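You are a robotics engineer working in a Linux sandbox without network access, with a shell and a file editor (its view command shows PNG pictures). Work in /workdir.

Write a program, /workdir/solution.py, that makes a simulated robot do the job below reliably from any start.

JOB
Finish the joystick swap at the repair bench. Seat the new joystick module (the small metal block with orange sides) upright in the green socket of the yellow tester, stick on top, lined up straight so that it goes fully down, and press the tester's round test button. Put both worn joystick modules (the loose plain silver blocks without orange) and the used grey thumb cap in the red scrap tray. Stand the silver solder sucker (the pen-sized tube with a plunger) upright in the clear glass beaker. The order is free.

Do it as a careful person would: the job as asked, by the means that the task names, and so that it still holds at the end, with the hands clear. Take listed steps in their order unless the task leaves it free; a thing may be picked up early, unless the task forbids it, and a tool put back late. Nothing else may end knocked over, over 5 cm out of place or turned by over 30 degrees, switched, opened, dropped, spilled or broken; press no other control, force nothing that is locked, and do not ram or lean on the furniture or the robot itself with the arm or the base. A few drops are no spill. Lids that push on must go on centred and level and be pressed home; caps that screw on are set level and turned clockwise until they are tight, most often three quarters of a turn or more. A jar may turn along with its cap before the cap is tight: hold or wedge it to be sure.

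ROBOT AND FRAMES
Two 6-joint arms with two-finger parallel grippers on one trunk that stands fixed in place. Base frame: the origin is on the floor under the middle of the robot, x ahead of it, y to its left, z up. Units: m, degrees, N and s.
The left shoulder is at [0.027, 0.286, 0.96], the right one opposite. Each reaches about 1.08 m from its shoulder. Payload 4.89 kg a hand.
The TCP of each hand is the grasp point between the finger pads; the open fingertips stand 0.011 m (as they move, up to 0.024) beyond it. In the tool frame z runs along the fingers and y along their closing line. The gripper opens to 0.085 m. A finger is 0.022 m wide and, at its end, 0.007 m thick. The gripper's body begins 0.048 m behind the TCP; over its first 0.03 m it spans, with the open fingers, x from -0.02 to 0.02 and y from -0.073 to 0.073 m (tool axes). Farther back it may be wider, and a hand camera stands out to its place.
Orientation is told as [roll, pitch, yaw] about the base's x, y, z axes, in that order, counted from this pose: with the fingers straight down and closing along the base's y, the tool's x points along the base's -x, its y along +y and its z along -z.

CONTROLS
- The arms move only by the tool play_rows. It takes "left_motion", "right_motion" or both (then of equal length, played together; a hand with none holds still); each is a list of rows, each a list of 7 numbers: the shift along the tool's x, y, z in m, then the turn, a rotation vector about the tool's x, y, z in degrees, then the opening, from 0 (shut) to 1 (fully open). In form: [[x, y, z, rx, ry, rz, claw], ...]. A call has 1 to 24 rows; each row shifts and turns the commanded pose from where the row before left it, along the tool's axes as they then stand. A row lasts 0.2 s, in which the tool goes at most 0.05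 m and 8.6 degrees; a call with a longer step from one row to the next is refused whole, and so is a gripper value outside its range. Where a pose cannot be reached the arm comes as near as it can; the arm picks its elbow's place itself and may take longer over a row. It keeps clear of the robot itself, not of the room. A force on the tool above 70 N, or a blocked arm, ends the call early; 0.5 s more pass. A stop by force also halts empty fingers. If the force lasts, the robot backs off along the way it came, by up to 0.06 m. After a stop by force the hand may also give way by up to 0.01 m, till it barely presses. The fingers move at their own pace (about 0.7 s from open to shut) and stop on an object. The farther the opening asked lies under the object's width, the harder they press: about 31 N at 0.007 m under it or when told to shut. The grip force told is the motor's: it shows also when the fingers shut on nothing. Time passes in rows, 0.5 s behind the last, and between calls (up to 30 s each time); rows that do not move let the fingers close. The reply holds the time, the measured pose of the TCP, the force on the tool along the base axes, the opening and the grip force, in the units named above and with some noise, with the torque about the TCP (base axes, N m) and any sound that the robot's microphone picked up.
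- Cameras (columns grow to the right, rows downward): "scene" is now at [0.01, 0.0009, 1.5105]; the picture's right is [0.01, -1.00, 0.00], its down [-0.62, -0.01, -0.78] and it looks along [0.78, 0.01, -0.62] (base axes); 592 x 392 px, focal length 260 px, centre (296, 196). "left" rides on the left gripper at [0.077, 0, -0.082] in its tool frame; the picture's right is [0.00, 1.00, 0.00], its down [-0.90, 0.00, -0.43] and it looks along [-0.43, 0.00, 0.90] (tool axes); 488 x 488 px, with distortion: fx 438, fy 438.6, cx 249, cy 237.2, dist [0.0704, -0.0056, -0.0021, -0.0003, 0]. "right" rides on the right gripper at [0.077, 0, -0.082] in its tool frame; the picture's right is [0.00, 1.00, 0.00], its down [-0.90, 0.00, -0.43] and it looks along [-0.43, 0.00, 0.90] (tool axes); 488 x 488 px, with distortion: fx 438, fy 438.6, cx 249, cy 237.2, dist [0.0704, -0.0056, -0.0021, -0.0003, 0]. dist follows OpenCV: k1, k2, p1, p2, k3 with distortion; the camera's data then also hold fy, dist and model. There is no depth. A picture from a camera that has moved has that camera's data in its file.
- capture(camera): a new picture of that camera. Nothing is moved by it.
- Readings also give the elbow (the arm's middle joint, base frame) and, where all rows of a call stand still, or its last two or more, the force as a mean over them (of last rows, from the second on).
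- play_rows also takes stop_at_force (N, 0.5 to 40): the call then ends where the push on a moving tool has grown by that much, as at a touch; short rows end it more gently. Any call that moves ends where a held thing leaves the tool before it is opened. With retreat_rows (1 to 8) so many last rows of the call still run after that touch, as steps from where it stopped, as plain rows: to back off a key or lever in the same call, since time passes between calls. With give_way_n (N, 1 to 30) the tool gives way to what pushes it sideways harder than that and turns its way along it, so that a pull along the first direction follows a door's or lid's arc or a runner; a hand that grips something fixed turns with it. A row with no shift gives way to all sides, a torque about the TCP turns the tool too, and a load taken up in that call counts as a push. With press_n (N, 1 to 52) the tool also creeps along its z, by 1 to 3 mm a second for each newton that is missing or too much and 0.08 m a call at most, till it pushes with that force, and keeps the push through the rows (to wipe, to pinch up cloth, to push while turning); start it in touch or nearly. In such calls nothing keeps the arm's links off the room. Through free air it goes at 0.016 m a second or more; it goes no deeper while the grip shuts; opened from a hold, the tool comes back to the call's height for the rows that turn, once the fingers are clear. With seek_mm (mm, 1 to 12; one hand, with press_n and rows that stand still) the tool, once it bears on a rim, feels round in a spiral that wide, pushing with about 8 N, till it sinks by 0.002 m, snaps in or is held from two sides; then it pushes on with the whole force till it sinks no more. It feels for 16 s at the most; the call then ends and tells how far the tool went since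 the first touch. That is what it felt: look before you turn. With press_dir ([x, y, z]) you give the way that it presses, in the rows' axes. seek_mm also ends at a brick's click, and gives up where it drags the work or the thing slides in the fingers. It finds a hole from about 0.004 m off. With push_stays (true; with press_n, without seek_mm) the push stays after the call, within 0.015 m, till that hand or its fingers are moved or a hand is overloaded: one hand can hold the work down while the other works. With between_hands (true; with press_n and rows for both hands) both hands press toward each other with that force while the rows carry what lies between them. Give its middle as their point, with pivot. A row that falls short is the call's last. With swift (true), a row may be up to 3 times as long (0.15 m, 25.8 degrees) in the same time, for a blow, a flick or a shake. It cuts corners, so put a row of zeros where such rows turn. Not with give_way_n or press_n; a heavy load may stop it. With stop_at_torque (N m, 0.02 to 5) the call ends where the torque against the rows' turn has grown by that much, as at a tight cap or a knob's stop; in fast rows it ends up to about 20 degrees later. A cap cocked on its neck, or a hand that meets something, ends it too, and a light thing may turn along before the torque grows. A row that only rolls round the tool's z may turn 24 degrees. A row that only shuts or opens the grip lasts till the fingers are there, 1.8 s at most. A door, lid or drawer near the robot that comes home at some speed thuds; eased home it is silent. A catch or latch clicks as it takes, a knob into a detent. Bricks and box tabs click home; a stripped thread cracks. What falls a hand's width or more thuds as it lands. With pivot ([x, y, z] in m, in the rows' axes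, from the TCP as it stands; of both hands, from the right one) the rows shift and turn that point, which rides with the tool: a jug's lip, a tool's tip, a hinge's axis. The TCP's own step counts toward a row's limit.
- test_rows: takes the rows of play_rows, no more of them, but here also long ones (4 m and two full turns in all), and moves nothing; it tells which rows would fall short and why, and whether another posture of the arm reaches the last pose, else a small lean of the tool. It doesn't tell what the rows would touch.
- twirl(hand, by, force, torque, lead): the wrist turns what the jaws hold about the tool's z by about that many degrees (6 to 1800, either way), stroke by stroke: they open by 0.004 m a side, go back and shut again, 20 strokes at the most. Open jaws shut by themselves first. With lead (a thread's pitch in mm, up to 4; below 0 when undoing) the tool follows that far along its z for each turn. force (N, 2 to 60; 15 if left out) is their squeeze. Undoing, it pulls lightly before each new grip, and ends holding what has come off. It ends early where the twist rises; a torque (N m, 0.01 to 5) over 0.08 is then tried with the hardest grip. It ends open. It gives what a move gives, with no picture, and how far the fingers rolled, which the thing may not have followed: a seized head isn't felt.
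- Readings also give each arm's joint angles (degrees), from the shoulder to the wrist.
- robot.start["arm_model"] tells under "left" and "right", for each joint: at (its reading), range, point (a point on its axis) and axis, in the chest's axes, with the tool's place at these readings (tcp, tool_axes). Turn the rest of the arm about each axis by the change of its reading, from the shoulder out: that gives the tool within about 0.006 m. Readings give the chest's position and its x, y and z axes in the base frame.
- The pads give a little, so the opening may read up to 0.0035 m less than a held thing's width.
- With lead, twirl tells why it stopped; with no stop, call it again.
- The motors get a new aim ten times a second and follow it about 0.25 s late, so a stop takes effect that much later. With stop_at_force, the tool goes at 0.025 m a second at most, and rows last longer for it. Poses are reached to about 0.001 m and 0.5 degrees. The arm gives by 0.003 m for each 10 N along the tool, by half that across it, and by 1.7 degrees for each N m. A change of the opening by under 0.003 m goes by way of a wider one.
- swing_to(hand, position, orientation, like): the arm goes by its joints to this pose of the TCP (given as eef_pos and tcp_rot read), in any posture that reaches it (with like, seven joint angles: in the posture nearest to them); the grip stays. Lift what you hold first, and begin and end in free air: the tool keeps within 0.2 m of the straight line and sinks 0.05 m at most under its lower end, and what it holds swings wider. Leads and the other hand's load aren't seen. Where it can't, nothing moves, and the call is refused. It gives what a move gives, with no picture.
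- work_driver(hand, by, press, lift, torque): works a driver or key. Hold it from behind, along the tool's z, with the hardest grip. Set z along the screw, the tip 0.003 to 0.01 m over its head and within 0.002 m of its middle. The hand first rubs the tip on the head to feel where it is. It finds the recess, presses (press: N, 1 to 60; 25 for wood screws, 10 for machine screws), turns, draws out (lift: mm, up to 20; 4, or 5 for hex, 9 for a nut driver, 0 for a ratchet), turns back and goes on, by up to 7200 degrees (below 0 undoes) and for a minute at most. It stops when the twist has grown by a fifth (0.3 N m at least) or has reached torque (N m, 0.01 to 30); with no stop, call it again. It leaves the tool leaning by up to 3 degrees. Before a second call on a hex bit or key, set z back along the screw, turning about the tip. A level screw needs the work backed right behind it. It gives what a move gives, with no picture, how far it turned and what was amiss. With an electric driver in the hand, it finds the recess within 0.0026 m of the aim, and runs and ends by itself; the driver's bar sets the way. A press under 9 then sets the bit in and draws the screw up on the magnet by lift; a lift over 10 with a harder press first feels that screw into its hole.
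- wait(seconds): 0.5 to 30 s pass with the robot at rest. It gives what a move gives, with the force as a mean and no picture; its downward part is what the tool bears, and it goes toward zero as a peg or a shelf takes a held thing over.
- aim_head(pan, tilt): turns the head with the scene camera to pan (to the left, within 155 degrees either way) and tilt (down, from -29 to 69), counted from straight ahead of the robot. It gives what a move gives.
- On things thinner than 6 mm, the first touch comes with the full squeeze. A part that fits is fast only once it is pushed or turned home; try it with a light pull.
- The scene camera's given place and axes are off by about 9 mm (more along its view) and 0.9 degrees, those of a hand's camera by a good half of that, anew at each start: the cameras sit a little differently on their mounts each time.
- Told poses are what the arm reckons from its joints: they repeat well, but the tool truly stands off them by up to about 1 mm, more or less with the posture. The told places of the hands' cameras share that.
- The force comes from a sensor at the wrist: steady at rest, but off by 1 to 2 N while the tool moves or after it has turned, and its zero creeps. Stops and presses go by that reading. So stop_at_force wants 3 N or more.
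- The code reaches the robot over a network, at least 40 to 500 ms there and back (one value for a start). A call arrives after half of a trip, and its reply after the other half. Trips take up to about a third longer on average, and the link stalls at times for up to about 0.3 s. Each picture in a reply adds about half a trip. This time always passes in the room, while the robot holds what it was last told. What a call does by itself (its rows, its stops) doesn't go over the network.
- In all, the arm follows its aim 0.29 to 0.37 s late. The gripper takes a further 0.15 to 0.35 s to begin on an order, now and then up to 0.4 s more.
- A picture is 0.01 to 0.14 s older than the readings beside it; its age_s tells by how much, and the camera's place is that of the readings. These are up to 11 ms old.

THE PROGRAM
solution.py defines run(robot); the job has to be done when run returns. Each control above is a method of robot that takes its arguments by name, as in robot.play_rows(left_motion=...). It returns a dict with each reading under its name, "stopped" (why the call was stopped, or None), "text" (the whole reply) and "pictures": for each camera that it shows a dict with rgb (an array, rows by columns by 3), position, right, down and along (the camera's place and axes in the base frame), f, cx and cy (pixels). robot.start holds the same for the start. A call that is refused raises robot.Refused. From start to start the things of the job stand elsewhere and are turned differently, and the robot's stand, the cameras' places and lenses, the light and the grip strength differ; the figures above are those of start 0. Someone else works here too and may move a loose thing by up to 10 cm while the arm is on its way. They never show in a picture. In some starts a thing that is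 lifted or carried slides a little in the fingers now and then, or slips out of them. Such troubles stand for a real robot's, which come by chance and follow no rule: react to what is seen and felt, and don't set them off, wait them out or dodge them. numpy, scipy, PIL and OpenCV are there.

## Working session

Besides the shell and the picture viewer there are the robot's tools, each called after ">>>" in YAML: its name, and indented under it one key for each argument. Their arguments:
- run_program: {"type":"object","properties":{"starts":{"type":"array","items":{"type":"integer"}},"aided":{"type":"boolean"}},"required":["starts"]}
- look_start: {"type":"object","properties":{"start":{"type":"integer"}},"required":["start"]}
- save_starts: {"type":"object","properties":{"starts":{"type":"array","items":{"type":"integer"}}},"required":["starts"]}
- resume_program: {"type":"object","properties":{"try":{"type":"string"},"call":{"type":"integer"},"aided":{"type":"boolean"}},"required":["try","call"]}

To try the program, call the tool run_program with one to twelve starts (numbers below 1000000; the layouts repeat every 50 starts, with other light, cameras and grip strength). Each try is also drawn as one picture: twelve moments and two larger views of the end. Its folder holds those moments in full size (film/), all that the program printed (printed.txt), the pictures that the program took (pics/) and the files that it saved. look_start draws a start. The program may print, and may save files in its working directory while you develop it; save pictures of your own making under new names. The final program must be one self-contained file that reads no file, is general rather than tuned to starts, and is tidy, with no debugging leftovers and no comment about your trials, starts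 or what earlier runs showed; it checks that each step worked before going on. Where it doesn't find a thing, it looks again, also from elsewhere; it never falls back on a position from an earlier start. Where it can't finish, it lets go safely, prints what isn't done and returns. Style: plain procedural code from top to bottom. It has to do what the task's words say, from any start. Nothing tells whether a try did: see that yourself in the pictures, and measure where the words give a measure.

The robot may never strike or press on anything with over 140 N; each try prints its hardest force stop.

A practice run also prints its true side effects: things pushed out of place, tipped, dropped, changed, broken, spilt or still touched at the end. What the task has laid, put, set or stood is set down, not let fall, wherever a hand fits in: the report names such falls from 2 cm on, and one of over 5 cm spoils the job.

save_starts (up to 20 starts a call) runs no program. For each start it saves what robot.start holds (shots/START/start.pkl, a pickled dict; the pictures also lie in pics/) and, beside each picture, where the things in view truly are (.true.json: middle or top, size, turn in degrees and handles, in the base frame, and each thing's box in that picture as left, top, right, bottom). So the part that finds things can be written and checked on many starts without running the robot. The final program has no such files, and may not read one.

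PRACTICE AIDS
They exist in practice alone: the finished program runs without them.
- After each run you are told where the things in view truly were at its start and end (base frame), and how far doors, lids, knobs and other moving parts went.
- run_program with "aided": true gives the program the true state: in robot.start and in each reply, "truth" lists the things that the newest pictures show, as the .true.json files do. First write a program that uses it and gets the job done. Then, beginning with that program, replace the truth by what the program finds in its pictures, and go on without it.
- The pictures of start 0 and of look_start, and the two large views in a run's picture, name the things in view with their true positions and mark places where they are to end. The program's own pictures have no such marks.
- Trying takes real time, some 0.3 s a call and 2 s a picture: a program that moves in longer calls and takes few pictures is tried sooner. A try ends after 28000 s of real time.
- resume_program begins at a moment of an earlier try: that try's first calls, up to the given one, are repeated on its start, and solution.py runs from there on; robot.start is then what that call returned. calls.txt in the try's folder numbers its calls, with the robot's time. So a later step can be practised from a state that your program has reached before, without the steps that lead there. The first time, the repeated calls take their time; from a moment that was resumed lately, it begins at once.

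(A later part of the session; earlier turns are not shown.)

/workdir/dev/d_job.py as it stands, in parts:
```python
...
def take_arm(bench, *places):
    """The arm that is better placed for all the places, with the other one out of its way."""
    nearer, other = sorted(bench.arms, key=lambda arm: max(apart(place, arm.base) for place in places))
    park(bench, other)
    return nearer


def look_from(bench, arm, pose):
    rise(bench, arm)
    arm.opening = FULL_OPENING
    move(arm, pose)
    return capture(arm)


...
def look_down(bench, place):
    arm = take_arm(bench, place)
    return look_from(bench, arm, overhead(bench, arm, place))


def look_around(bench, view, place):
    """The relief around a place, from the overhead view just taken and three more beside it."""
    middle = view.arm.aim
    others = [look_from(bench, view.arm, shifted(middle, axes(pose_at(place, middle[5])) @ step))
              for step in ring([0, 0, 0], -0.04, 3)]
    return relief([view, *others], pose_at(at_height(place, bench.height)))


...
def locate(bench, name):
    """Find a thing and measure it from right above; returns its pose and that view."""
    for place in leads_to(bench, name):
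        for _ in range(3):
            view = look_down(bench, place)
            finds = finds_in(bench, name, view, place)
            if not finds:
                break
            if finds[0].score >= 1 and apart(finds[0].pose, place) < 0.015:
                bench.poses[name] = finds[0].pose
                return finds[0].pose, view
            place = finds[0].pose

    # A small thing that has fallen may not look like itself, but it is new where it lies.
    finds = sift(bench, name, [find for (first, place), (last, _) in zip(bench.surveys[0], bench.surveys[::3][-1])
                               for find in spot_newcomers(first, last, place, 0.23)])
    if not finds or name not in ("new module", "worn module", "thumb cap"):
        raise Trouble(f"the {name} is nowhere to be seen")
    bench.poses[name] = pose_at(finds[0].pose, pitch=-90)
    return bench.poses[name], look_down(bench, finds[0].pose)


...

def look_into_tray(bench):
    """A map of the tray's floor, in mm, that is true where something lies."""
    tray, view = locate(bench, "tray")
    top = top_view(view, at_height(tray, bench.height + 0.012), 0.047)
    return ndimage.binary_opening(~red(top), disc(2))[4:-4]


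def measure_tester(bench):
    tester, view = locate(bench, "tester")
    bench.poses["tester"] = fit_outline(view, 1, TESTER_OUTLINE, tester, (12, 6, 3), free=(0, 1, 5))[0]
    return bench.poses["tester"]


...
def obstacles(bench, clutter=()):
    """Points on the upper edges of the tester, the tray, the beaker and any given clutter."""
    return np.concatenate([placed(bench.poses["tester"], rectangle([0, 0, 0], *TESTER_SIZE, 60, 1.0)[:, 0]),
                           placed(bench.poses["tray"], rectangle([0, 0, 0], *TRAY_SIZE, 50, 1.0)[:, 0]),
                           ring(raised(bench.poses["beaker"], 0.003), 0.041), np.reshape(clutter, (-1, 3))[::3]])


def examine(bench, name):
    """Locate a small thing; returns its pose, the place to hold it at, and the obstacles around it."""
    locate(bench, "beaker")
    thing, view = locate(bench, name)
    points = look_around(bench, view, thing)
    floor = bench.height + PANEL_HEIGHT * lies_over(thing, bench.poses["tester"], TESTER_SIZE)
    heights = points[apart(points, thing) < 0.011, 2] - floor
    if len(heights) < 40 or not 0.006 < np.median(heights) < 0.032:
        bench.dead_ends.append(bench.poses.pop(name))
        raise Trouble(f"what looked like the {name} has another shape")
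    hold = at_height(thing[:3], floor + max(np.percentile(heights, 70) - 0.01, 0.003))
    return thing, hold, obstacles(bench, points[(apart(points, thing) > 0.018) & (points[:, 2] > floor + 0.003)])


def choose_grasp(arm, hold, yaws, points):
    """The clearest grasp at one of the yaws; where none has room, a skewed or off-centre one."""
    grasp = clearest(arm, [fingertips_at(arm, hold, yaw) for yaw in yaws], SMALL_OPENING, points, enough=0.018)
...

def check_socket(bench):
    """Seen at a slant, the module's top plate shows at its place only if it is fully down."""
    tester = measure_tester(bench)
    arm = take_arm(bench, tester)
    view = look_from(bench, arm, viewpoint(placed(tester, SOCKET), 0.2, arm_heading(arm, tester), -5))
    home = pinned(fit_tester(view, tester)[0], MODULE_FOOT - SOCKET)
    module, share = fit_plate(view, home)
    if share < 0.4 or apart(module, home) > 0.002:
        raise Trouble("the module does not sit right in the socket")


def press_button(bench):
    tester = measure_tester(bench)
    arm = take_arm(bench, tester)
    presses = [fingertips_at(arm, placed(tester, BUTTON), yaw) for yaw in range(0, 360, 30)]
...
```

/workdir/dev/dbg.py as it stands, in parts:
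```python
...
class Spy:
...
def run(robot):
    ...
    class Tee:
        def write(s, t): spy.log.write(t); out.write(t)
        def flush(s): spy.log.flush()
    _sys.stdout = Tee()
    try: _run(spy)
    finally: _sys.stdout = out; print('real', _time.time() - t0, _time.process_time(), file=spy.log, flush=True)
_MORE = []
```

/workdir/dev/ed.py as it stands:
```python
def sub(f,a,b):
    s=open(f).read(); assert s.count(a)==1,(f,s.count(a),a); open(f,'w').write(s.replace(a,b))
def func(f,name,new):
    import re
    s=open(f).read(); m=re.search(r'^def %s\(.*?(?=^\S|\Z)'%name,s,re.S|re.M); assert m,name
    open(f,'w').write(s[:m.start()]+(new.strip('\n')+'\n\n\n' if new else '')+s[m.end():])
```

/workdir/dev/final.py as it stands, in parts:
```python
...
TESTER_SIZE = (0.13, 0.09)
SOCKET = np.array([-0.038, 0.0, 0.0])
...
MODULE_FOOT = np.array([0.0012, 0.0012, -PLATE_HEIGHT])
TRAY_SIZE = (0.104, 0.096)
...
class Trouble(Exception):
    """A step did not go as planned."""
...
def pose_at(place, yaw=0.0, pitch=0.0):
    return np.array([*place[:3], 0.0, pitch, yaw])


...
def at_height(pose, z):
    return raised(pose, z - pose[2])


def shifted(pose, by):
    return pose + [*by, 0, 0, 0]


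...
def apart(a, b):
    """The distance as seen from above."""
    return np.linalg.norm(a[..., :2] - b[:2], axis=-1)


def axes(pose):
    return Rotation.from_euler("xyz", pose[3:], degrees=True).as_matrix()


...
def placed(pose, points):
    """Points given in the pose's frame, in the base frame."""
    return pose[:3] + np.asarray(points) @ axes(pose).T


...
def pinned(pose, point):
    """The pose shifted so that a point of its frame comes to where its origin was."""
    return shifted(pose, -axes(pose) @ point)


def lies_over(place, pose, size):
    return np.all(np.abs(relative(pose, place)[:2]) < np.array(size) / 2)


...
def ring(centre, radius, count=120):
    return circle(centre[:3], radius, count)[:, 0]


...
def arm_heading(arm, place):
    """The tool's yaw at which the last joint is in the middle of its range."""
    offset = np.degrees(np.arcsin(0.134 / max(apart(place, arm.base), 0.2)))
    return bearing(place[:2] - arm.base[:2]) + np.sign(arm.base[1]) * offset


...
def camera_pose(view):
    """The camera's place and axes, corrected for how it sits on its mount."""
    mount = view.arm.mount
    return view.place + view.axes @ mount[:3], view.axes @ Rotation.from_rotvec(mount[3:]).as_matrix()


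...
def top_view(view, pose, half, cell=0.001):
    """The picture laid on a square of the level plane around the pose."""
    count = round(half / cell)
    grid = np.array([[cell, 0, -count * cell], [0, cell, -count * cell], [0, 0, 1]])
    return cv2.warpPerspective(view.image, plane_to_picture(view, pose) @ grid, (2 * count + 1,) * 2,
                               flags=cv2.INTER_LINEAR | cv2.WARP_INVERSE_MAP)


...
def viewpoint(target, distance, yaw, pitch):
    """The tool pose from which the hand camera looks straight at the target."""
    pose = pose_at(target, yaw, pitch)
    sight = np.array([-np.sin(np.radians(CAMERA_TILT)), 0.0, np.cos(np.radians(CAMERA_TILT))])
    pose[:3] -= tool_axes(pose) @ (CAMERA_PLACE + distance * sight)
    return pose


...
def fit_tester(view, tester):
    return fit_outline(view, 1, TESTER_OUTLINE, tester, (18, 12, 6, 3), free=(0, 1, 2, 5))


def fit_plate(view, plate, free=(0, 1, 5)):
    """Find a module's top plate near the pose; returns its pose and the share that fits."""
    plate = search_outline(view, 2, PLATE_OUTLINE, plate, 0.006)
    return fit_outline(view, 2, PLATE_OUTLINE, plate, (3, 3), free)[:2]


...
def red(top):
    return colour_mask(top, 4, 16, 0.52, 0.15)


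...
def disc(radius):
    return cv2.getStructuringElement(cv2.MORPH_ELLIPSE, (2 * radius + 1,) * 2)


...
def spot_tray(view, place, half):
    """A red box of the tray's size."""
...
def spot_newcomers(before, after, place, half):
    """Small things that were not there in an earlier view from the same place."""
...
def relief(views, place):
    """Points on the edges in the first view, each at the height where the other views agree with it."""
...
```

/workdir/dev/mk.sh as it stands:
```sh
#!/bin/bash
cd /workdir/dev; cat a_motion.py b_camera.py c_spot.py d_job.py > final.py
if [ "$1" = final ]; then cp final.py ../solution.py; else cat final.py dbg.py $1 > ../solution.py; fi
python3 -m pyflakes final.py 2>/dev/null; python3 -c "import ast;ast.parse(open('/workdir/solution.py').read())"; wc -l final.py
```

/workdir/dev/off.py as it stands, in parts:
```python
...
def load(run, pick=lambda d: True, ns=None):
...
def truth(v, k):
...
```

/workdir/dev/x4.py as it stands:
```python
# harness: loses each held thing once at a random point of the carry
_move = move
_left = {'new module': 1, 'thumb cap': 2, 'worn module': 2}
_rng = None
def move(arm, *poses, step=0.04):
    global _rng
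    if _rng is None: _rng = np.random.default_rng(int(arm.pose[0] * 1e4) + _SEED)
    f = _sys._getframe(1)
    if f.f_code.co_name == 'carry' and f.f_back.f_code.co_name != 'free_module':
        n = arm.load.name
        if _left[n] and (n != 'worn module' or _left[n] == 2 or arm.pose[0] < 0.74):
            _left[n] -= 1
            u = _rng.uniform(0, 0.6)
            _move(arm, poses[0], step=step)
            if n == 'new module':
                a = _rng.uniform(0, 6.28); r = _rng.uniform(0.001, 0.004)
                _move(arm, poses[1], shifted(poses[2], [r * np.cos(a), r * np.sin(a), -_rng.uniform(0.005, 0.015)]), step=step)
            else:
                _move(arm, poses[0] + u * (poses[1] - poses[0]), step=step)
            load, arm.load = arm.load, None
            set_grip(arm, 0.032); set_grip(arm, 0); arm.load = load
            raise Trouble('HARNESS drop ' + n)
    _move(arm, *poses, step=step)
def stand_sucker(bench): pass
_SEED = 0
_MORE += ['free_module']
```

View /workdir/dev/v.png

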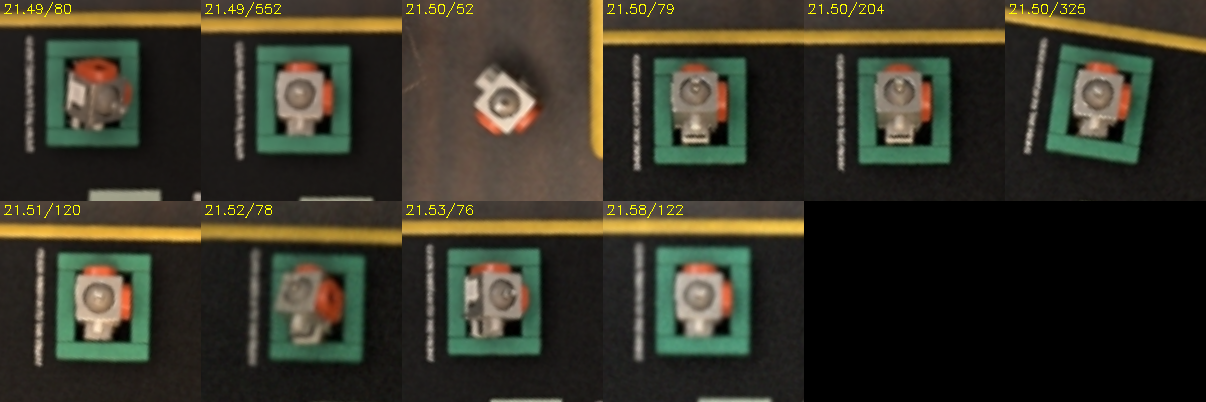

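```bash
cd /workdir/dev; cat > q11.py <<'E'
from off import *
import pickle
data=[]
for d in sorted(glob.glob('/workdir/runs/01[3-9]_*')+glob.glob('/workdir/runs/02[01]_*')):
    run='%d.%s'%(int(d.split('/')[-1][:3]),d.split('start')[-1])
    for v in load(run,lambda d:'look_into_tray' in d['stack'] and 'look_down' in d['stack']):
        t=truth(v,'tray')
        if not t or apart(camera_pose(v)[0],t[0])>0.02: continue
        f=max(spot_tray(v,pose_at(at_height(t[0],0.8505)),0.23),key=lambda f:f.score)
        n=sum(bool(lies_over(p,t[0],TRAY_SIZE)) for k in ('cap','worn') for p in truth(v,k))
        data.append((run,n,top_view(v,at_height(f.pose,0.8625),0.047),f.score))
pickle.dump(data,open('tray.pk','wb')); print(len(data),min(d[3] for d in data))
E
python3 q11.py; cat > q12.py <<'E'
from off import *
data=pickle.load(open('tray.pk','rb'))
def old(top): return ndimage.binary_opening(~red(top), disc(2))[4:-4]
def mk(k,r):
    def new(top):
        redness=cv2.GaussianBlur(1-top[4:-4,:,1]/(top[4:-4,:,0]+0.01),None,0.8)
        return ndimage.binary_opening(redness<k*cv2.morphologyEx(redness,cv2.MORPH_CLOSE,disc(r)),disc(2))
    return new
for name,fn in [('old',old)]+[((k,r),mk(k,r)) for k in (0.6,0.7,0.8) for r in (15,20)]:
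    up=[];same=[]
    for a,b in zip(data,data[1:]):
        if a[0]!=b[0]: continue
        d=int(fn(b[2]).sum()-fn(a[2]).sum()); (up if b[1]>a[1] else same).append((d,b[0]))
    print(name,'up',sorted(up)[:4],'same',sorted(same)[-3:],'empty',max(fn(d[2]).sum() for d in data if d[1]==0))
E
python3 q12.py
```

```text
281 1.748966725667318
old up [(176, '16.15'), (197, '19.36'), (203, '13.5'), (203, '21.49')] same [(29, '19.36'), (459, '21.58'), (1060, '21.58')] empty 3322
(0.6, 15) up [(182, '16.15'), (183, '21.49'), (186, '14.14'), (195, '20.46')] same [(6, '21.52'), (7, '21.54'), (9, '21.50')] empty 0
(0.6, 20) up [(183, '21.49'), (184, '16.27'), (188, '14.14'), (189, '16.15')] same [(8, '21.49'), (9, '19.23'), (15, '21.50')] empty 0
(0.7, 15) up [(206, '14.14'), (208, '20.46'), (211, '21.49'), (215, '16.28')] same [(13, '21.50'), (17, '21.54'), (21, '21.50')] empty 0
(0.7, 20) up [(212, '20.46'), (215, '21.49'), (217, '16.27'), (220, '14.14')] same [(9, '21.50'), (13, '21.50'), (18, '21.54')] empty 0
(0.8, 15) up [(233, '14.14'), (241, '19.33'), (247, '20.37'), (251, '21.49')] same [(17, '20.43'), (23, '21.50'), (36, '21.58')] empty 36
(0.8, 20) up [(161, '16.22'), (214, '20.38'), (214, '21.54'), (220, '14.17')] same [(28, '21.54'), (30, '19.26'), (45, '19.26')] empty 158
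```

```bash
cd /workdir/dev; cat > e7.py <<'E'
from ed import *
f='d_job.py'
func(f,'look_into_tray','''
def look_into_tray(bench):
    """A map of the tray's floor, in mm, that is true where something lies."""
    tray, view = locate(bench, "tray")
    top = top_view(view, at_height(tray, bench.height + 0.012), 0.047)[4:-4]
    redness = cv2.GaussianBlur(1 - top[..., 1] / (top[..., 0] + 0.01), None, 0.8)
    return ndimage.binary_opening(redness < 0.7 * cv2.morphologyEx(redness, cv2.MORPH_CLOSE, disc(15)), disc(2))
''')
func(f,'look_around','''
def look_around(bench, place):
    """The relief around a place, from an overhead view and three more beside it."""
    view = look_down(bench, place)
    middle = view.arm.aim
    others = [look_from(bench, view.arm, shifted(middle, axes(pose_at(place, middle[5])) @ step))
              for step in ring([0, 0, 0], -0.04, 3)]
    return relief([view, *others], pose_at(at_height(place, bench.height)))
''')
func(f,'sift','''
def within_reach(bench, place):
    """Whether a hand gets there and stays short of the back wall and, on the left, of its lamp."""
    return (0.2 < place[0] < np.interp(place[1], [0.0, 0.2], [0.94, 0.72]) and place[1] < 0.5
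            and min(apart(place, arm.base) for arm in bench.arms) < 0.93)


def sift(bench, name, finds):
    """The finds that may be the thing, best first: within reach, and not part of the tester or in the tray."""
    taken = {"tester": TESTER_SIZE, "tray": TRAY_SIZE}
    taken.pop("tester" if name == "new module" else name, None)
    taken = [(bench.poses[other], size) for other, size in taken.items() if other in bench.poses]
    finds = [find for find in finds
             if find.score > 0.75 and within_reach(bench, find.pose)
             and sum(apart(find.pose, tried) < 0.01 for tried in bench.dead_ends) < 2
             and not any(lies_over(find.pose, pose, size) for pose, size in taken)]
    return sorted(finds, key=lambda find: -find.score)
''')
sub(f,'''    finds = sift(bench, name, [find for (first, place), (last, _) in zip(bench.surveys[0], bench.surveys[::3][-1])
                               for find in spot_newcomers(first, last, place, 0.23)])
    if not finds or name not in ("new module", "worn module", "thumb cap"):
        raise Trouble(f"the {name} is nowhere to be seen")
    bench.poses[name] = pose_at(finds[0].pose, pitch=-90)
    return bench.poses[name], look_down(bench, finds[0].pose)
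''','''    sightings = [(find, last) for (first, place), (last, _) in zip(bench.surveys[0], bench.surveys[::3][-1])
                 for find in sift(bench, name, spot_newcomers(first, last, place, 0.23))]
    if not sightings or name not in ("new module", "worn module", "thumb cap"):
        raise Trouble(f"the {name} is nowhere to be seen")
    find, view = max(sightings, key=lambda sighting: sighting[0].score)
    bench.poses[name] = pose_at(find.pose, pitch=-90)
    return bench.poses[name], view
''')
func(f,'examine','''
def examine(bench, name):
    """Locate a small thing; returns its pose, the place to hold it at, and the obstacles around it."""
    locate(bench, "beaker")
    thing, view = locate(bench, name)
    points = look_around(bench, thing)
    sight = camera_pose(view)[0] - thing[:3]
    in_line = apart(points - np.outer(points[:, 2] - thing[2], sight / sight[2]), thing) < 0.011
    heights = points[in_line, 2] - bench.height
    if len(heights) < 40 or not 0.006 < np.median(heights) < (0.06 if thing[4] else 0.032):
        bench.dead_ends.append(bench.poses.pop(name))
        raise Trouble(f"what looked like the {name} has another shape")
    top = bench.height + np.percentile(heights, 70)
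    hold = at_height(thing[:3] + (top - thing[2]) * sight / sight[2], max(top - 0.01, bench.height + 0.003))
    return thing, hold, obstacles(bench, points[(apart(points, hold) > 0.018) & (points[:, 2] > max(top - 0.016, bench.height + 0.003))])
''')
func(f,'check_socket','''
def check_socket(bench):
    """Seen at a slant from two sides, the module's top plate shows at its place only if it is fully down."""
    tester = measure_tester(bench)
    arm = take_arm(bench, tester)
    misses = []
    for turn in (-70, 70):
        view = look_from(bench, arm, viewpoint(placed(tester, SOCKET), 0.22, arm_heading(arm, tester) + turn, -5))
        home = pinned(fit_tester(view, tester)[0], MODULE_FOOT - SOCKET)
        module, share = fit_plate(view, home)
        misses.append(module - home)
        if share < 0.4 or apart(module, home) > 0.002 or apart(misses[0], misses[-1]) > 0.0015:
            raise Trouble("the module does not sit right in the socket")
''')
E
python3 e7.py; ./mk.sh x4.py; python3 - <<'E'
import sys; sys.path.insert(0,'/workdir/dev')
from off import *
for d in (0.2,0.22,0.25): print(viewpoint(np.array([0,0,0.878]),d,0,-5))
E
```

```text
1139 final.py
[-0.018   0.      0.9752  0.     -5.      0.    ]
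[-0.0281  0.      0.9924  0.     -5.      0.    ]
[-0.0434  0.      1.0182  0.     -5.      0.    ]
```

```bash
cd /workdir/dev; python3 - <<'E'
from ed import *
f='d_job.py'
sub(f,'''    return thing, hold, obstacles(bench, points[(apart(points, hold) > 0.018) & (points[:, 2] > max(top - 0.016, bench.height + 0.003))])
''','''    return thing, hold, obstacles(bench, points[(apart(points, hold) > 0.018) & (points[:, 2] > bench.height + 0.003)])
''')
sub('dbg.py',"def write(s, t): spy.log.write(t); out.write(t)","def write(s, t):\n            spy.log.write(t)\n            if not _QUIET or 'done' in t: out.write(t)")
sub('dbg.py',"_MORE = []\n","_MORE = []; _QUIET = False\n")
E
echo "_QUIET = True" >> x4.py; ./mk.sh x4.py;  awk 'length>120{print FILENAME": "FNR": "length}' final.py
```

```text
1139 final.py
```

>>> run_program:
  starts: [49,50,52,53,54,58]
  aided: true

```text
start 49: the program ran to its end; ended at 1870 s after 936 calls; force stops 0; side effects: none; picture: runs/023_start49/film.png
truly, at the start (base frame, m): new joystick module middle [0.552, 0.274, 0.861], turned -11.0 degrees; tester socket top [0.52, 0.208, 0.878], turned -90.0 degrees; drift tester test button middle [0.498, 0.148, 0.88], slid to -0.0 (shut 0.0, open 0.002); worn joystick module middle [0.862, -0.099, 0.866], turned -114.0 degrees; scrap tray top [0.616, -0.132, 0.852], turned 121.0 degrees; worn joystick module middle [0.668, -0.032, 0.857], turned -90.0 degrees; used thumb cap middle [0.373, 0.004, 0.859], turned -177.0 degrees; solder sucker middle [0.808, -0.133, 0.865], turned -82.0 degrees; water beaker middle [0.533, 0.046, 0.897], turned 13.0 degrees; stick drift tester middle [0.52, 0.17, 0.867], turned -90.0 degrees; tweezers middle [0.691, 0.182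, 0.853], turned -90.0 degrees; tweezers leg middle [0.696, 0.18, 0.853], turned to -0.0 degrees (shut 0.0, open 4.0); pry tool middle [0.716, 0.195, 0.852], turned -94.0 degrees; scrap tray middle [0.616, -0.132, 0.867], turned 121.0 degrees
truly, at the end (base frame, m): tester socket top [0.522, 0.208, 0.878], turned -88.0 degrees; scrap tray top [0.616, -0.132, 0.852], turned 121.0 degrees; used thumb cap middle [0.631, -0.153, 0.861], turned 114.0 degrees; solder sucker middle [0.808, -0.133, 0.865], turned -82.0 degrees; water beaker middle [0.533, 0.046, 0.897], turned 13.0 degrees
truly, parts that move: drift tester test button slides from 0 (shut) to 2 (open) mm: -0 at the start, -0 to 1.4 on the way, -0 at the end; tweezers leg turns from 0 (shut) to 4 (open) degrees: -0 at the start, -0 to -0 on the way, -0 at the end; holder cradle turns from 0 (shut) to 40 (open) degrees: -0 at the start, -0 to -0 on the way, -0 at the end; long holder jaw slides from 0 (shut) to 8 (open) mm: 0 at the start, 0 to 0 on the way, 0 at the end; long jaw clamp screw turns from 0 (shut) to 720 (open) degrees: 1.3 at the start, 1.3 to 1.3 on the way, 1.3 at the end; solder sucker plunger slides from 0 (shut) to 36 (open) mm: -0 at the start, -0 to -0 on the way, -0 at the end; solder sucker release button slides from 0 (shut) to 2 (open) mm: -0 at the start, -0 to -0 on the way, -0 at the end; short jaw clamp screw turns from 0 (shut) to 63 (open) degrees: 1.5 at the start, 1.5 to 1.5 on the way, 1.5 at the end
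Not done: putting a worn module in the scrap tray.

start 50: the program ran to its end; ended at 757 s after 384 calls; force stops 0; side effects: none; picture: runs/023_start50/film.png
truly, at the start (base frame, m): new joystick module middle [0.496, 0.07, 0.861], turned 137.0 degrees; tester socket top [0.57, 0.158, 0.878], turned -90.0 degrees; drift tester test button middle [0.548, 0.098, 0.88], slid to -0.0 (shut 0.0, open 0.002); worn joystick module middle [0.912, -0.149, 0.866], turned -114.0 degrees; scrap tray top [0.5, -0.095, 0.852], turned 85.0 degrees; worn joystick module middle [0.718, -0.082, 0.857], turned -90.0 degrees; used thumb cap middle [0.64, -0.065, 0.859], turned 18.0 degrees; solder sucker middle [0.858, -0.183, 0.865], turned -82.0 degrees; water beaker middle [0.428, -0.209, 0.897], turned -9.0 degrees; stick drift tester middle [0.57, 0.12, 0.867], turned -90.0 degrees; scrap tray middle [0.5, -0.095, 0.867], turned 85.0 degrees
truly, at the end (base frame, m): new joystick module middle [0.57, 0.158, 0.889], turned -91.0 degrees; tester socket top [0.57, 0.158, 0.878], turned -90.0 degrees; worn joystick module middle [0.501, -0.093, 0.863], turned -95.0 degrees; scrap tray top [0.5, -0.095, 0.852], turned 85.0 degrees; used thumb cap middle [0.499, -0.124, 0.861], turned 90.0 degrees; solder sucker middle [0.858, -0.183, 0.865], turned -82.0 degrees; water beaker middle [0.428, -0.209, 0.897], turned -9.0 degrees
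truly, parts that move: drift tester test button slides from 0 (shut) to 2 (open) mm: -0 at the start, -0 to 1.4 on the way, -0 at the end; tweezers leg turns from 0 (shut) to 4 (open) degrees: -0 at the start, -0 to -0 on the way, -0 at the end; long jaw clamp screw turns from 0 (shut) to 720 (open) degrees: 1.3 at the start, 1.3 to 1.3 on the way, 1.3 at the end; solder sucker plunger slides from 0 (shut) to 36 (open) mm: -0 at the start, -0 to -0 on the way, -0 at the end; holder cradle turns from 0 (shut) to 40 (open) degrees: -0 at the start, -0 to -0 on the way, -0 at the end; solder sucker release button slides from 0 (shut) to 2 (open) mm: -0 at the start, -0 to -0 on the way, -0 at the end; forceps arm turns from 0 (shut) to 32 (open) degrees: 0 at the start, 0 to 0 on the way, 0 at the end; short jaw clamp screw turns from 0 (shut) to 63 (open) degrees: 1.5 at the start, 1.5 to 1.5 on the way, 1.5 at the end
The job is done.

start 52: the program ran to its end; ended at 1596 s after 691 calls; force stops 0; side effects: none; picture: runs/023_start52/film.png
truly, at the start (base frame, m): new joystick module middle [0.372, 0.021, 0.861], turned -43.0 degrees; tester socket top [0.52, 0.158, 0.878], turned -90.0 degrees; drift tester test button middle [0.498, 0.098, 0.88], slid to -0.0 (shut 0.0, open 0.002); worn joystick module middle [0.862, -0.149, 0.866], turned -114.0 degrees; scrap tray top [0.622, -0.177, 0.852], turned 161.0 degrees; worn joystick module middle [0.668, -0.082, 0.857], turned -90.0 degrees; used thumb cap middle [0.378, 0.189, 0.859], turned 152.0 degrees; solder sucker middle [0.808, -0.183, 0.865], turned -82.0 degrees; water beaker middle [0.455, -0.167, 0.897], turned -98.0 degrees; stick drift tester middle [0.52, 0.12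, 0.867], turned -90.0 degrees; tweezers middle [0.691, 0.132, 0.853], turned -90.0 degrees; tweezers leg middle [0.696, 0.13, 0.853], turned to -0.0 degrees (shut 0.0, open 4.0); pry tool middle [0.716, 0.145, 0.852], turned -94.0 degrees; scrap tray middle [0.622, -0.177, 0.867], turned 161.0 degrees; solder sucker plunger middle [0.698, -0.199, 0.865], slid to -0.0 (shut 0.0, open 0.036); controller chassis middle [0.833, 0.0, 0.928], turned -90.0 degrees
truly, at the end (base frame, m): new joystick module middle [0.527, 0.158, 0.891], turned -94.0 degrees; tester socket top [0.53, 0.158, 0.878], turned -93.0 degrees; drift tester test button middle [0.504, 0.099, 0.88], slid to -0.0 (shut 0.0, open 0.002); worn joystick module middle [0.657, -0.169, 0.859], turned 176.0 degrees; scrap tray top [0.622, -0.177, 0.852], turned 161.0 degrees; used thumb cap middle [0.648, -0.197, 0.861], turned 149.0 degrees; solder sucker middle [0.808, -0.179, 0.865], turned -78.0 degrees; water beaker middle [0.455, -0.167, 0.897], turned -98.0 degrees; board brush middle [0.645, 0.6, 0.867], turned -10.0 degrees
truly, parts that move: drift tester test button slides from 0 (shut) to 2 (open) mm: -0 at the start, -0 to -0 on the way, -0 at the end; tweezers leg turns from 0 (shut) to 4 (open) degrees: -0 at the start, -0 to -0 on the way, -0 at the end; solder sucker plunger slides from 0 (shut) to 36 (open) mm: -0 at the start, -0 to -0 on the way, -0 at the end; holder cradle turns from 0 (shut) to 40 (open) degrees: -0 at the start, -0 to -0 on the way, -0 at the end; long jaw clamp screw turns from 0 (shut) to 720 (open) degrees: 1.3 at the start, 1.3 to 1.3 on the way, 1.3 at the end; long holder jaw slides from 0 (shut) to 8 (open) mm: 0 at the start, 0 to 0 on the way, 0 at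 the end; solder sucker release button slides from 0 (shut) to 2 (open) mm: -0 at the start, -0 to -0 on the way, -0 at the end; forceps arm turns from 0 (shut) to 32 (open) degrees: 0 at the start, 0 to 0 on the way, 0 at the end
Not done: seating and testing the new module.

start 53: the program ran to its end; ended at 1194 s after 638 calls; force stops 0; side effects: none; picture: runs/023_start53/film.png
truly, at the start (base frame, m): new joystick module middle [0.31, -0.011, 0.861], turned -37.0 degrees; tester socket top [0.47, 0.108, 0.878], turned -90.0 degrees; drift tester test button middle [0.448, 0.048, 0.88], slid to -0.0 (shut 0.0, open 0.002); worn joystick module middle [0.812, -0.199, 0.866], turned -114.0 degrees; scrap tray top [0.519, -0.174, 0.852], turned 161.0 degrees; worn joystick module middle [0.618, -0.132, 0.857], turned -90.0 degrees; used thumb cap middle [0.345, 0.138, 0.859], turned -102.0 degrees; solder sucker middle [0.758, -0.233, 0.865], turned -82.0 degrees; water beaker middle [0.352, -0.104, 0.897], turned 32.0 degrees; scrap tray middle [0.519, -0.174, 0.867], turned 161.0 degrees; solder sucker plunger middle [0.648, -0.249, 0.865], slid to -0.0 (shut 0.0, open 0.036); solder sucker release button middle [0.703, -0.241, 0.876], slid to -0.0 (shut 0.0, open 0.002); stick drift tester middle [0.47, 0.07, 0.867], turned -90.0 degrees; joystick carton middle [0.736, -0.187, 0.866], turned -92.0 degrees; ring forceps middle [0.761, -0.262, 0.857], turned -90.0 degrees; forceps arm middle [0.749, -0.281, 0.857], turned to 0.0 degrees (shut 0.0, open 32.0)
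truly, at the end (base frame, m): new joystick module middle [0.47, 0.108, 0.889], turned -90.0 degrees; tester socket top [0.47, 0.108, 0.878], turned -90.0 degrees; worn joystick module middle [0.524, -0.141, 0.859], turned -8.0 degrees; scrap tray top [0.519, -0.174, 0.852], turned 161.0 degrees; used thumb cap middle [0.533, -0.179, 0.862], turned 17.0 degrees; solder sucker middle [0.758, -0.233, 0.865], turned -82.0 degrees; water beaker middle [0.352, -0.104, 0.897], turned 32.0 degrees; board brush middle [0.595, 0.55, 0.867], turned -10.0 degrees
truly, parts that move: drift tester test button slides from 0 (shut) to 2 (open) mm: -0 at the start, -0 to 1.3 on the way, -0 at the end; solder sucker plunger slides from 0 (shut) to 36 (open) mm: -0 at the start, -0 to -0 on the way, -0 at the end; solder sucker release button slides from 0 (shut) to 2 (open) mm: -0 at the start, -0 to -0 on the way, -0 at the end; forceps arm turns from 0 (shut) to 32 (open) degrees: 0 at the start, 0 to 0 on the way, 0 at the end; tweezers leg turns from 0 (shut) to 4 (open) degrees: -0 at the start, -0 to -0 on the way, -0 at the end; long jaw clamp screw turns from 0 (shut) to 720 (open) degrees: 1.3 at the start, 1.3 to 1.3 on the way, 1.3 at the end; long holder jaw slides from 0 (shut) to 8 (open) mm: 0 at the start, 0 to 0 on the way, 0 at the end; holder cradle turns from 0 (shut) to 40 (open) degrees: -0 at the start, -0 to -0 on the way, -0 at the end
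The job is done.

start 54: the program ran to its end; ended at 820 s after 475 calls; force stops 0; side effects: none; picture: runs/023_start54/film.png
truly, at the start (base frame, m): new joystick module middle [0.518, 0.013, 0.861], turned 171.0 degrees; tester socket top [0.52, 0.158, 0.878], turned -90.0 degrees; drift tester test button middle [0.498, 0.098, 0.88], slid to -0.0 (shut 0.0, open 0.002); worn joystick module middle [0.862, -0.149, 0.866], turned -114.0 degrees; scrap tray top [0.583, -0.218, 0.852], turned 20.0 degrees; worn joystick module middle [0.668, -0.082, 0.857], turned -90.0 degrees; used thumb cap middle [0.434, -0.016, 0.859], turned -18.0 degrees; solder sucker middle [0.808, -0.183, 0.865], turned -82.0 degrees; water beaker middle [0.452, -0.224, 0.897], turned 167.0 degrees; stick drift tester middle [0.52, 0.12, 0.867], turned -90.0 degrees; scrap tray middle [0.583, -0.218, 0.867], turned 20.0 degrees; tweezers middle [0.691, 0.132, 0.853], turned -90.0 degrees; tweezers leg middle [0.696, 0.13, 0.853], turned to -0.0 degrees (shut 0.0, open 4.0); pry tool middle [0.716, 0.145, 0.852], turned -94.0 degrees
truly, at the end (base frame, m): new joystick module middle [0.586, -0.217, 0.86], turned -67.0 degrees; tester socket top [0.52, 0.158, 0.878], turned -90.0 degrees; scrap tray top [0.583, -0.218, 0.852], turned 20.0 degrees; worn joystick module middle [0.61, -0.209, 0.859], turned 110.0 degrees; used thumb cap middle [0.559, -0.228, 0.861], turned 87.0 degrees; solder sucker middle [0.808, -0.183, 0.865], turned -82.0 degrees; water beaker middle [0.452, -0.224, 0.897], turned 167.0 degrees; board brush middle [0.645, 0.6, 0.867], turned -10.0 degrees
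truly, parts that move: drift tester test button slides from 0 (shut) to 2 (open) mm: -0 at the start, -0 to -0 on the way, -0 at the end; tweezers leg turns from 0 (shut) to 4 (open) degrees: -0 at the start, -0 to -0 on the way, -0 at the end; holder cradle turns from 0 (shut) to 40 (open) degrees: -0 at the start, -0 to -0 on the way, -0 at the end; long jaw clamp screw turns from 0 (shut) to 720 (open) degrees: 1.3 at the start, 1.3 to 1.3 on the way, 1.3 at the end; long holder jaw slides from 0 (shut) to 8 (open) mm: 0 at the start, 0 to 0 on the way, 0 at the end; solder sucker plunger slides from 0 (shut) to 36 (open) mm: -0 at the start, -0 to -0 on the way, -0 at the end; solder sucker release button slides from 0 (shut) to 2 (open) mm: -0 at the start, -0 to -0 on the way, -0 at the end; forceps arm turns from 0 (shut) to 32 (open) degrees: 0 at the start, 0 to 0 on the way, 0 at the end
Not done: seating and testing the new module.

start 58: the program ran to its end; ended at 741 s after 390 calls; force stops 0; side effects: none; picture: runs/023_start58/film.png
truly, at the start (base frame, m): new joystick module middle [0.476, 0.005, 0.861], turned -179.0 degrees; tester socket top [0.47, 0.158, 0.878], turned -90.0 degrees; drift tester test button middle [0.448, 0.098, 0.88], slid to -0.0 (shut 0.0, open 0.002); worn joystick module middle [0.812, -0.149, 0.866], turned -114.0 degrees; scrap tray top [0.461, -0.21, 0.852], turned -87.0 degrees; worn joystick module middle [0.618, -0.082, 0.857], turned -90.0 degrees; used thumb cap middle [0.507, -0.051, 0.859], turned 120.0 degrees; solder sucker middle [0.758, -0.183, 0.865], turned -82.0 degrees; water beaker middle [0.359, -0.107, 0.897], turned -2.0 degrees; stick drift tester middle [0.47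, 0.12, 0.867], turned -90.0 degrees; tweezers middle [0.641, 0.132, 0.853], turned -90.0 degrees; tweezers leg middle [0.646, 0.13, 0.853], turned to -0.0 degrees (shut 0.0, open 4.0); scrap tray middle [0.461, -0.21, 0.867], turned -87.0 degrees; pry tool middle [0.666, 0.145, 0.852], turned -94.0 degrees
truly, at the end (base frame, m): new joystick module middle [0.466, 0.158, 0.889], turned -89.0 degrees; tester socket top [0.465, 0.158, 0.878], turned -88.0 degrees; drift tester test button middle [0.445, 0.097, 0.88], slid to -0.0 (shut 0.0, open 0.002); worn joystick module middle [0.46, -0.182, 0.859], turned 4.0 degrees; scrap tray top [0.461, -0.21, 0.852], turned -87.0 degrees; worn joystick module middle [0.462, -0.235, 0.859], turned 5.0 degrees; used thumb cap middle [0.486, -0.212, 0.862], turned -168.0 degrees; solder sucker middle [0.758, -0.183, 0.865], turned -82.0 degrees; water beaker middle [0.359, -0.107, 0.897], turned -2.0 degrees; board brush middle [0.595, 0.6, 0.867], turned -10.0 degrees
truly, parts that move: drift tester test button slides from 0 (shut) to 2 (open) mm: -0 at the start, -0 to 1.3 on the way, -0 at the end; tweezers leg turns from 0 (shut) to 4 (open) degrees: -0 at the start, -0 to -0 on the way, -0 at the end; long jaw clamp screw turns from 0 (shut) to 720 (open) degrees: 1.3 at the start, 1.3 to 1.3 on the way, 1.3 at the end; holder cradle turns from 0 (shut) to 40 (open) degrees: -0 at the start, -0 to -0 on the way, -0 at the end; long holder jaw slides from 0 (shut) to 8 (open) mm: 0 at the start, 0 to 0 on the way, 0 at the end; solder sucker plunger slides from 0 (shut) to 36 (open) mm: -0 at the start, -0 to -0 on the way, -0 at the end; forceps arm turns from 0 (shut) to 32 (open) degrees: 0 at the start, 0 to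 0 on the way, 0 at the end; solder sucker release button slides from 0 (shut) to 2 (open) mm: -0 at the start, -0 to -0 on the way, -0 at the end
The job is done.
```

```bash
cd /workdir/dev; ls; cat mk.sh lg.sh; ./lg.sh 23.54 'TRUTH new|locate|Trouble|fit_plate|attempt' 220 | head -80
```

```text
a_motion.py
b_camera.py
base0.py
c1.py
c2.py
c3.py
c_spot.py
cal.py
d_job.py
dbg.py
e1.py
e2.py
e3.py
e4.py
e5.py
e6.py
e7.py
ed.py
ev.py
final.py
lg.sh
lv.py
m0left.npy
m1.py
mk.sh
mont.py
off.py
p1.py
pl.py
q1.py
q10.py
q11.py
q12.py
q2.py
q3.py
q4.py
q5.py
q6.py
q7.py
q8.py
q9.py
rl.py
show.sh
slides.py
sol_aided.py
t1.py
t10.py
t11.py
t12.py
t13.py
t2.py
t3.py
t4.py
t5.py
t6.py
t7.py
t8.py
t9.py
tab.py
tab.txt
tab2.py
tray.pk
v.png
v1.png
vis0.py
x1.py
x2.py
x3.py
x4.py
x5.py
#!/bin/bash
cd /workdir/dev; cat a_motion.py b_camera.py c_spot.py d_job.py > final.py
if [ "$1" = final ]; then cp final.py ../solution.py; else cat final.py dbg.py $1 > ../solution.py; fi
python3 -m pyflakes final.py 2>/dev/null; python3 -c "import ast;ast.parse(open('/workdir/solution.py').read())"; wc -l final.py
#!/bin/bash
# lg.sh RUN.START pattern
r=$(printf %03d ${1%.*}); grep -hE "$2" /workdir/runs/${r}_start${1#*.}/log.txt | sed -E 's/ q \[[^]]*\]//; s/ +/ /g; s/\[ /[/g; s/ 0\. 0\. / /' | cut -c1-${3:-130}
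3 capture left ['look_from', 'survey', 'leads_to', 'locate', 'get_bearings']
TRUTH new joystick module [0.518 0.013 0.861] 171.0 0
5 capture left ['look_from', 'survey', 'leads_to', 'locate', 'get_bearings']
7 capture left ['look_from', 'survey', 'leads_to', 'locate', 'get_bearings']
10 capture right ['look_from', 'survey', 'leads_to', 'locate', 'get_bearings']
12 capture right ['look_from', 'survey', 'leads_to', 'locate', 'get_bearings']
14 capture right ['look_from', 'survey', 'leads_to', 'locate', 'get_bearings']
16 capture right ['look_from', 'survey', 'leads_to', 'locate', 'get_bearings']
18 capture right ['look_from', 'survey', 'leads_to', 'locate', 'get_bearings']
21 capture left ['look_from', 'look_down', 'locate', 'get_bearings']
> locate tester -> ([0.5198 0.1228 0.8783 270. ] .) 
44 capture right ['look_from', 'look_down', 'locate', 'get_bearings']
> locate beaker -> ([0.45 -0.224 0.9444 0. ] .) 
46 capture right ['look_from', 'look_down', 'locate', 'look_into_tray', 'get_bearings']
> locate tray -> ([0.5838 -0.218 0.8844 20.2826] .) 
> attempt get_bearings -> True 
49 capture left ['look_from', 'look_down', 'locate', 'measure_tester', 'seat_module']
> locate tester -> ([0.5182 0.1183 0.8787 270. ] .) 
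52 capture right ['look_from', 'look_down', 'locate', 'examine', 'pick_up_module', 'seat_module']
> locate beaker -> ([0.45 -0.224 0.9444 0. ] .) 
55 capture left ['look_from', 'look_down', 'locate', 'examine', 'pick_up_module', 'seat_module']
> locate new module -> ([0.5172 0.0128 0.8604 174. ] .) 
> fit_plate -> ([0.5174 0.0124 0.8644 171.3246] 0.9688) 
Trouble: the new module left the fingers
> attempt seat_module -> False 
77 capture left ['look_from', 'look_down', 'locate', 'measure_tester', 'check_socket']
> locate tester -> ([0.5182 0.1192 0.8787 270. ] .) 
> fit_plate -> ([0.5143 0.1525 0.8928 269.8609] 0.2969) 
Trouble: the module does not sit right in the socket
> attempt check_socket -> False 
83 capture left ['look_from', 'look_down', 'locate', 'measure_tester', 'seat_module']
> locate tester -> ([0.5183 0.1185 0.8787 270. ] .) 
86 capture right ['look_from', 'look_down', 'locate', 'examine', 'pick_up_module', 'seat_module']
> locate beaker -> ([0.45 -0.224 0.9444 0. ] .) 
89 capture left ['look_from', 'look_down', 'locate', 'examine', 'pick_up_module', 'seat_module']
TRUTH new joystick module [0.653 0.209 0.858] -99.0 90
91 capture left ['look_from', 'look_down', 'locate', 'examine', 'pick_up_module', 'seat_module']
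> locate new module -> ([0.6494 0.2094 0.8604 0. -90. 170. ] .) 
Trouble: the place is out of reach
> attempt seat_module -> False 
110 capture left ['look_from', 'look_down', 'locate', 'measure_tester', 'check_socket']
> locate tester -> ([0.5184 0.1181 0.8787 270. ] .) 
> fit_plate -> ([0.5143 0.1525 0.8925 269.8364] 0.2969) 
Trouble: the module does not sit right in the socket
> attempt check_socket -> False 
116 capture left ['look_from', 'look_down', 'locate', 'measure_tester', 'seat_module']
> locate tester -> ([0.5182 0.1182 0.8787 270. ] .) 
119 capture right ['look_from', 'look_down', 'locate', 'examine', 'pick_up_module', 'seat_module']
> locate beaker -> ([0.45 -0.224 0.9444 0. ] .) 
122 capture left ['look_from', 'look_down', 'locate', 'examine', 'pick_up_module', 'seat_module']
> locate new module -> ([0.6494 0.2094 0.8604 0. -90. 170. ] .) 
Trouble: the place is out of reach
> attempt seat_module -> False 
140 capture left ['look_from', 'look_down', 'locate', 'measure_tester', 'check_socket']
> locate tester -> ([0.5182 0.1186 0.8787 270. ] .) 
> fit_plate -> ([0.5144 0.1527 0.8923 270.275 ] 0.2969) 
Trouble: the module does not sit right in the socket
> attempt check_socket -> False 
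146 capture left ['look_from', 'look_down', 'locate', 'measure_tester', 'seat_module']
> locate tester -> ([0.5181 0.1182 0.8787 270. ] .) 
149 capture right ['look_from', 'look_down', 'locate', 'examine', 'pick_up_module', 'seat_module']
> locate beaker -> ([0.45 -0.225 0.9444 0. ] .) 
152 capture left ['look_from', 'look_down', 'locate', 'examine', 'pick_up_module', 'seat_module']
> locate new module -> ([0.6499 0.2094 0.8604 0. -90. 170. ] .) 
Trouble: the place is out of reach
> attempt seat_module -> False 
171 capture left ['look_from', 'look_down', 'locate', 'measure_tester', 'check_socket']
> locate tester -> ([0.5183 0.1188 0.8787 270. ] .) 
> fit_plate -> ([0.5142 0.1525 0.8927 269.7306] 0.2812) 
Trouble: the module does not sit right in the socket
> attempt check_socket -> False 
177 capture left ['look_from', 'look_down', 'locate', 'measure_tester', 'seat_module']
> locate tester -> ([0.5183 0.1183 0.8787 270. ] .) 
180 capture right ['look_from', 'look_down', 'locate', 'examine', 'pick_up_module', 'seat_module']
> locate beaker -> ([0.45 -0.225 0.9444 0. ] .) 
183 capture left ['look_from', 'look_down', 'locate', 'examine', 'pick_up_module', 'seat_module']
> locate new module -> ([0.6494 0.2092 0.8604 0. -90. 170. ] .) 
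Trouble: the place is out of reach
> attempt seat_module -> False 
202 capture left ['look_from', 'look_down', 'locate', 'measure_tester', 'check_socket']
```

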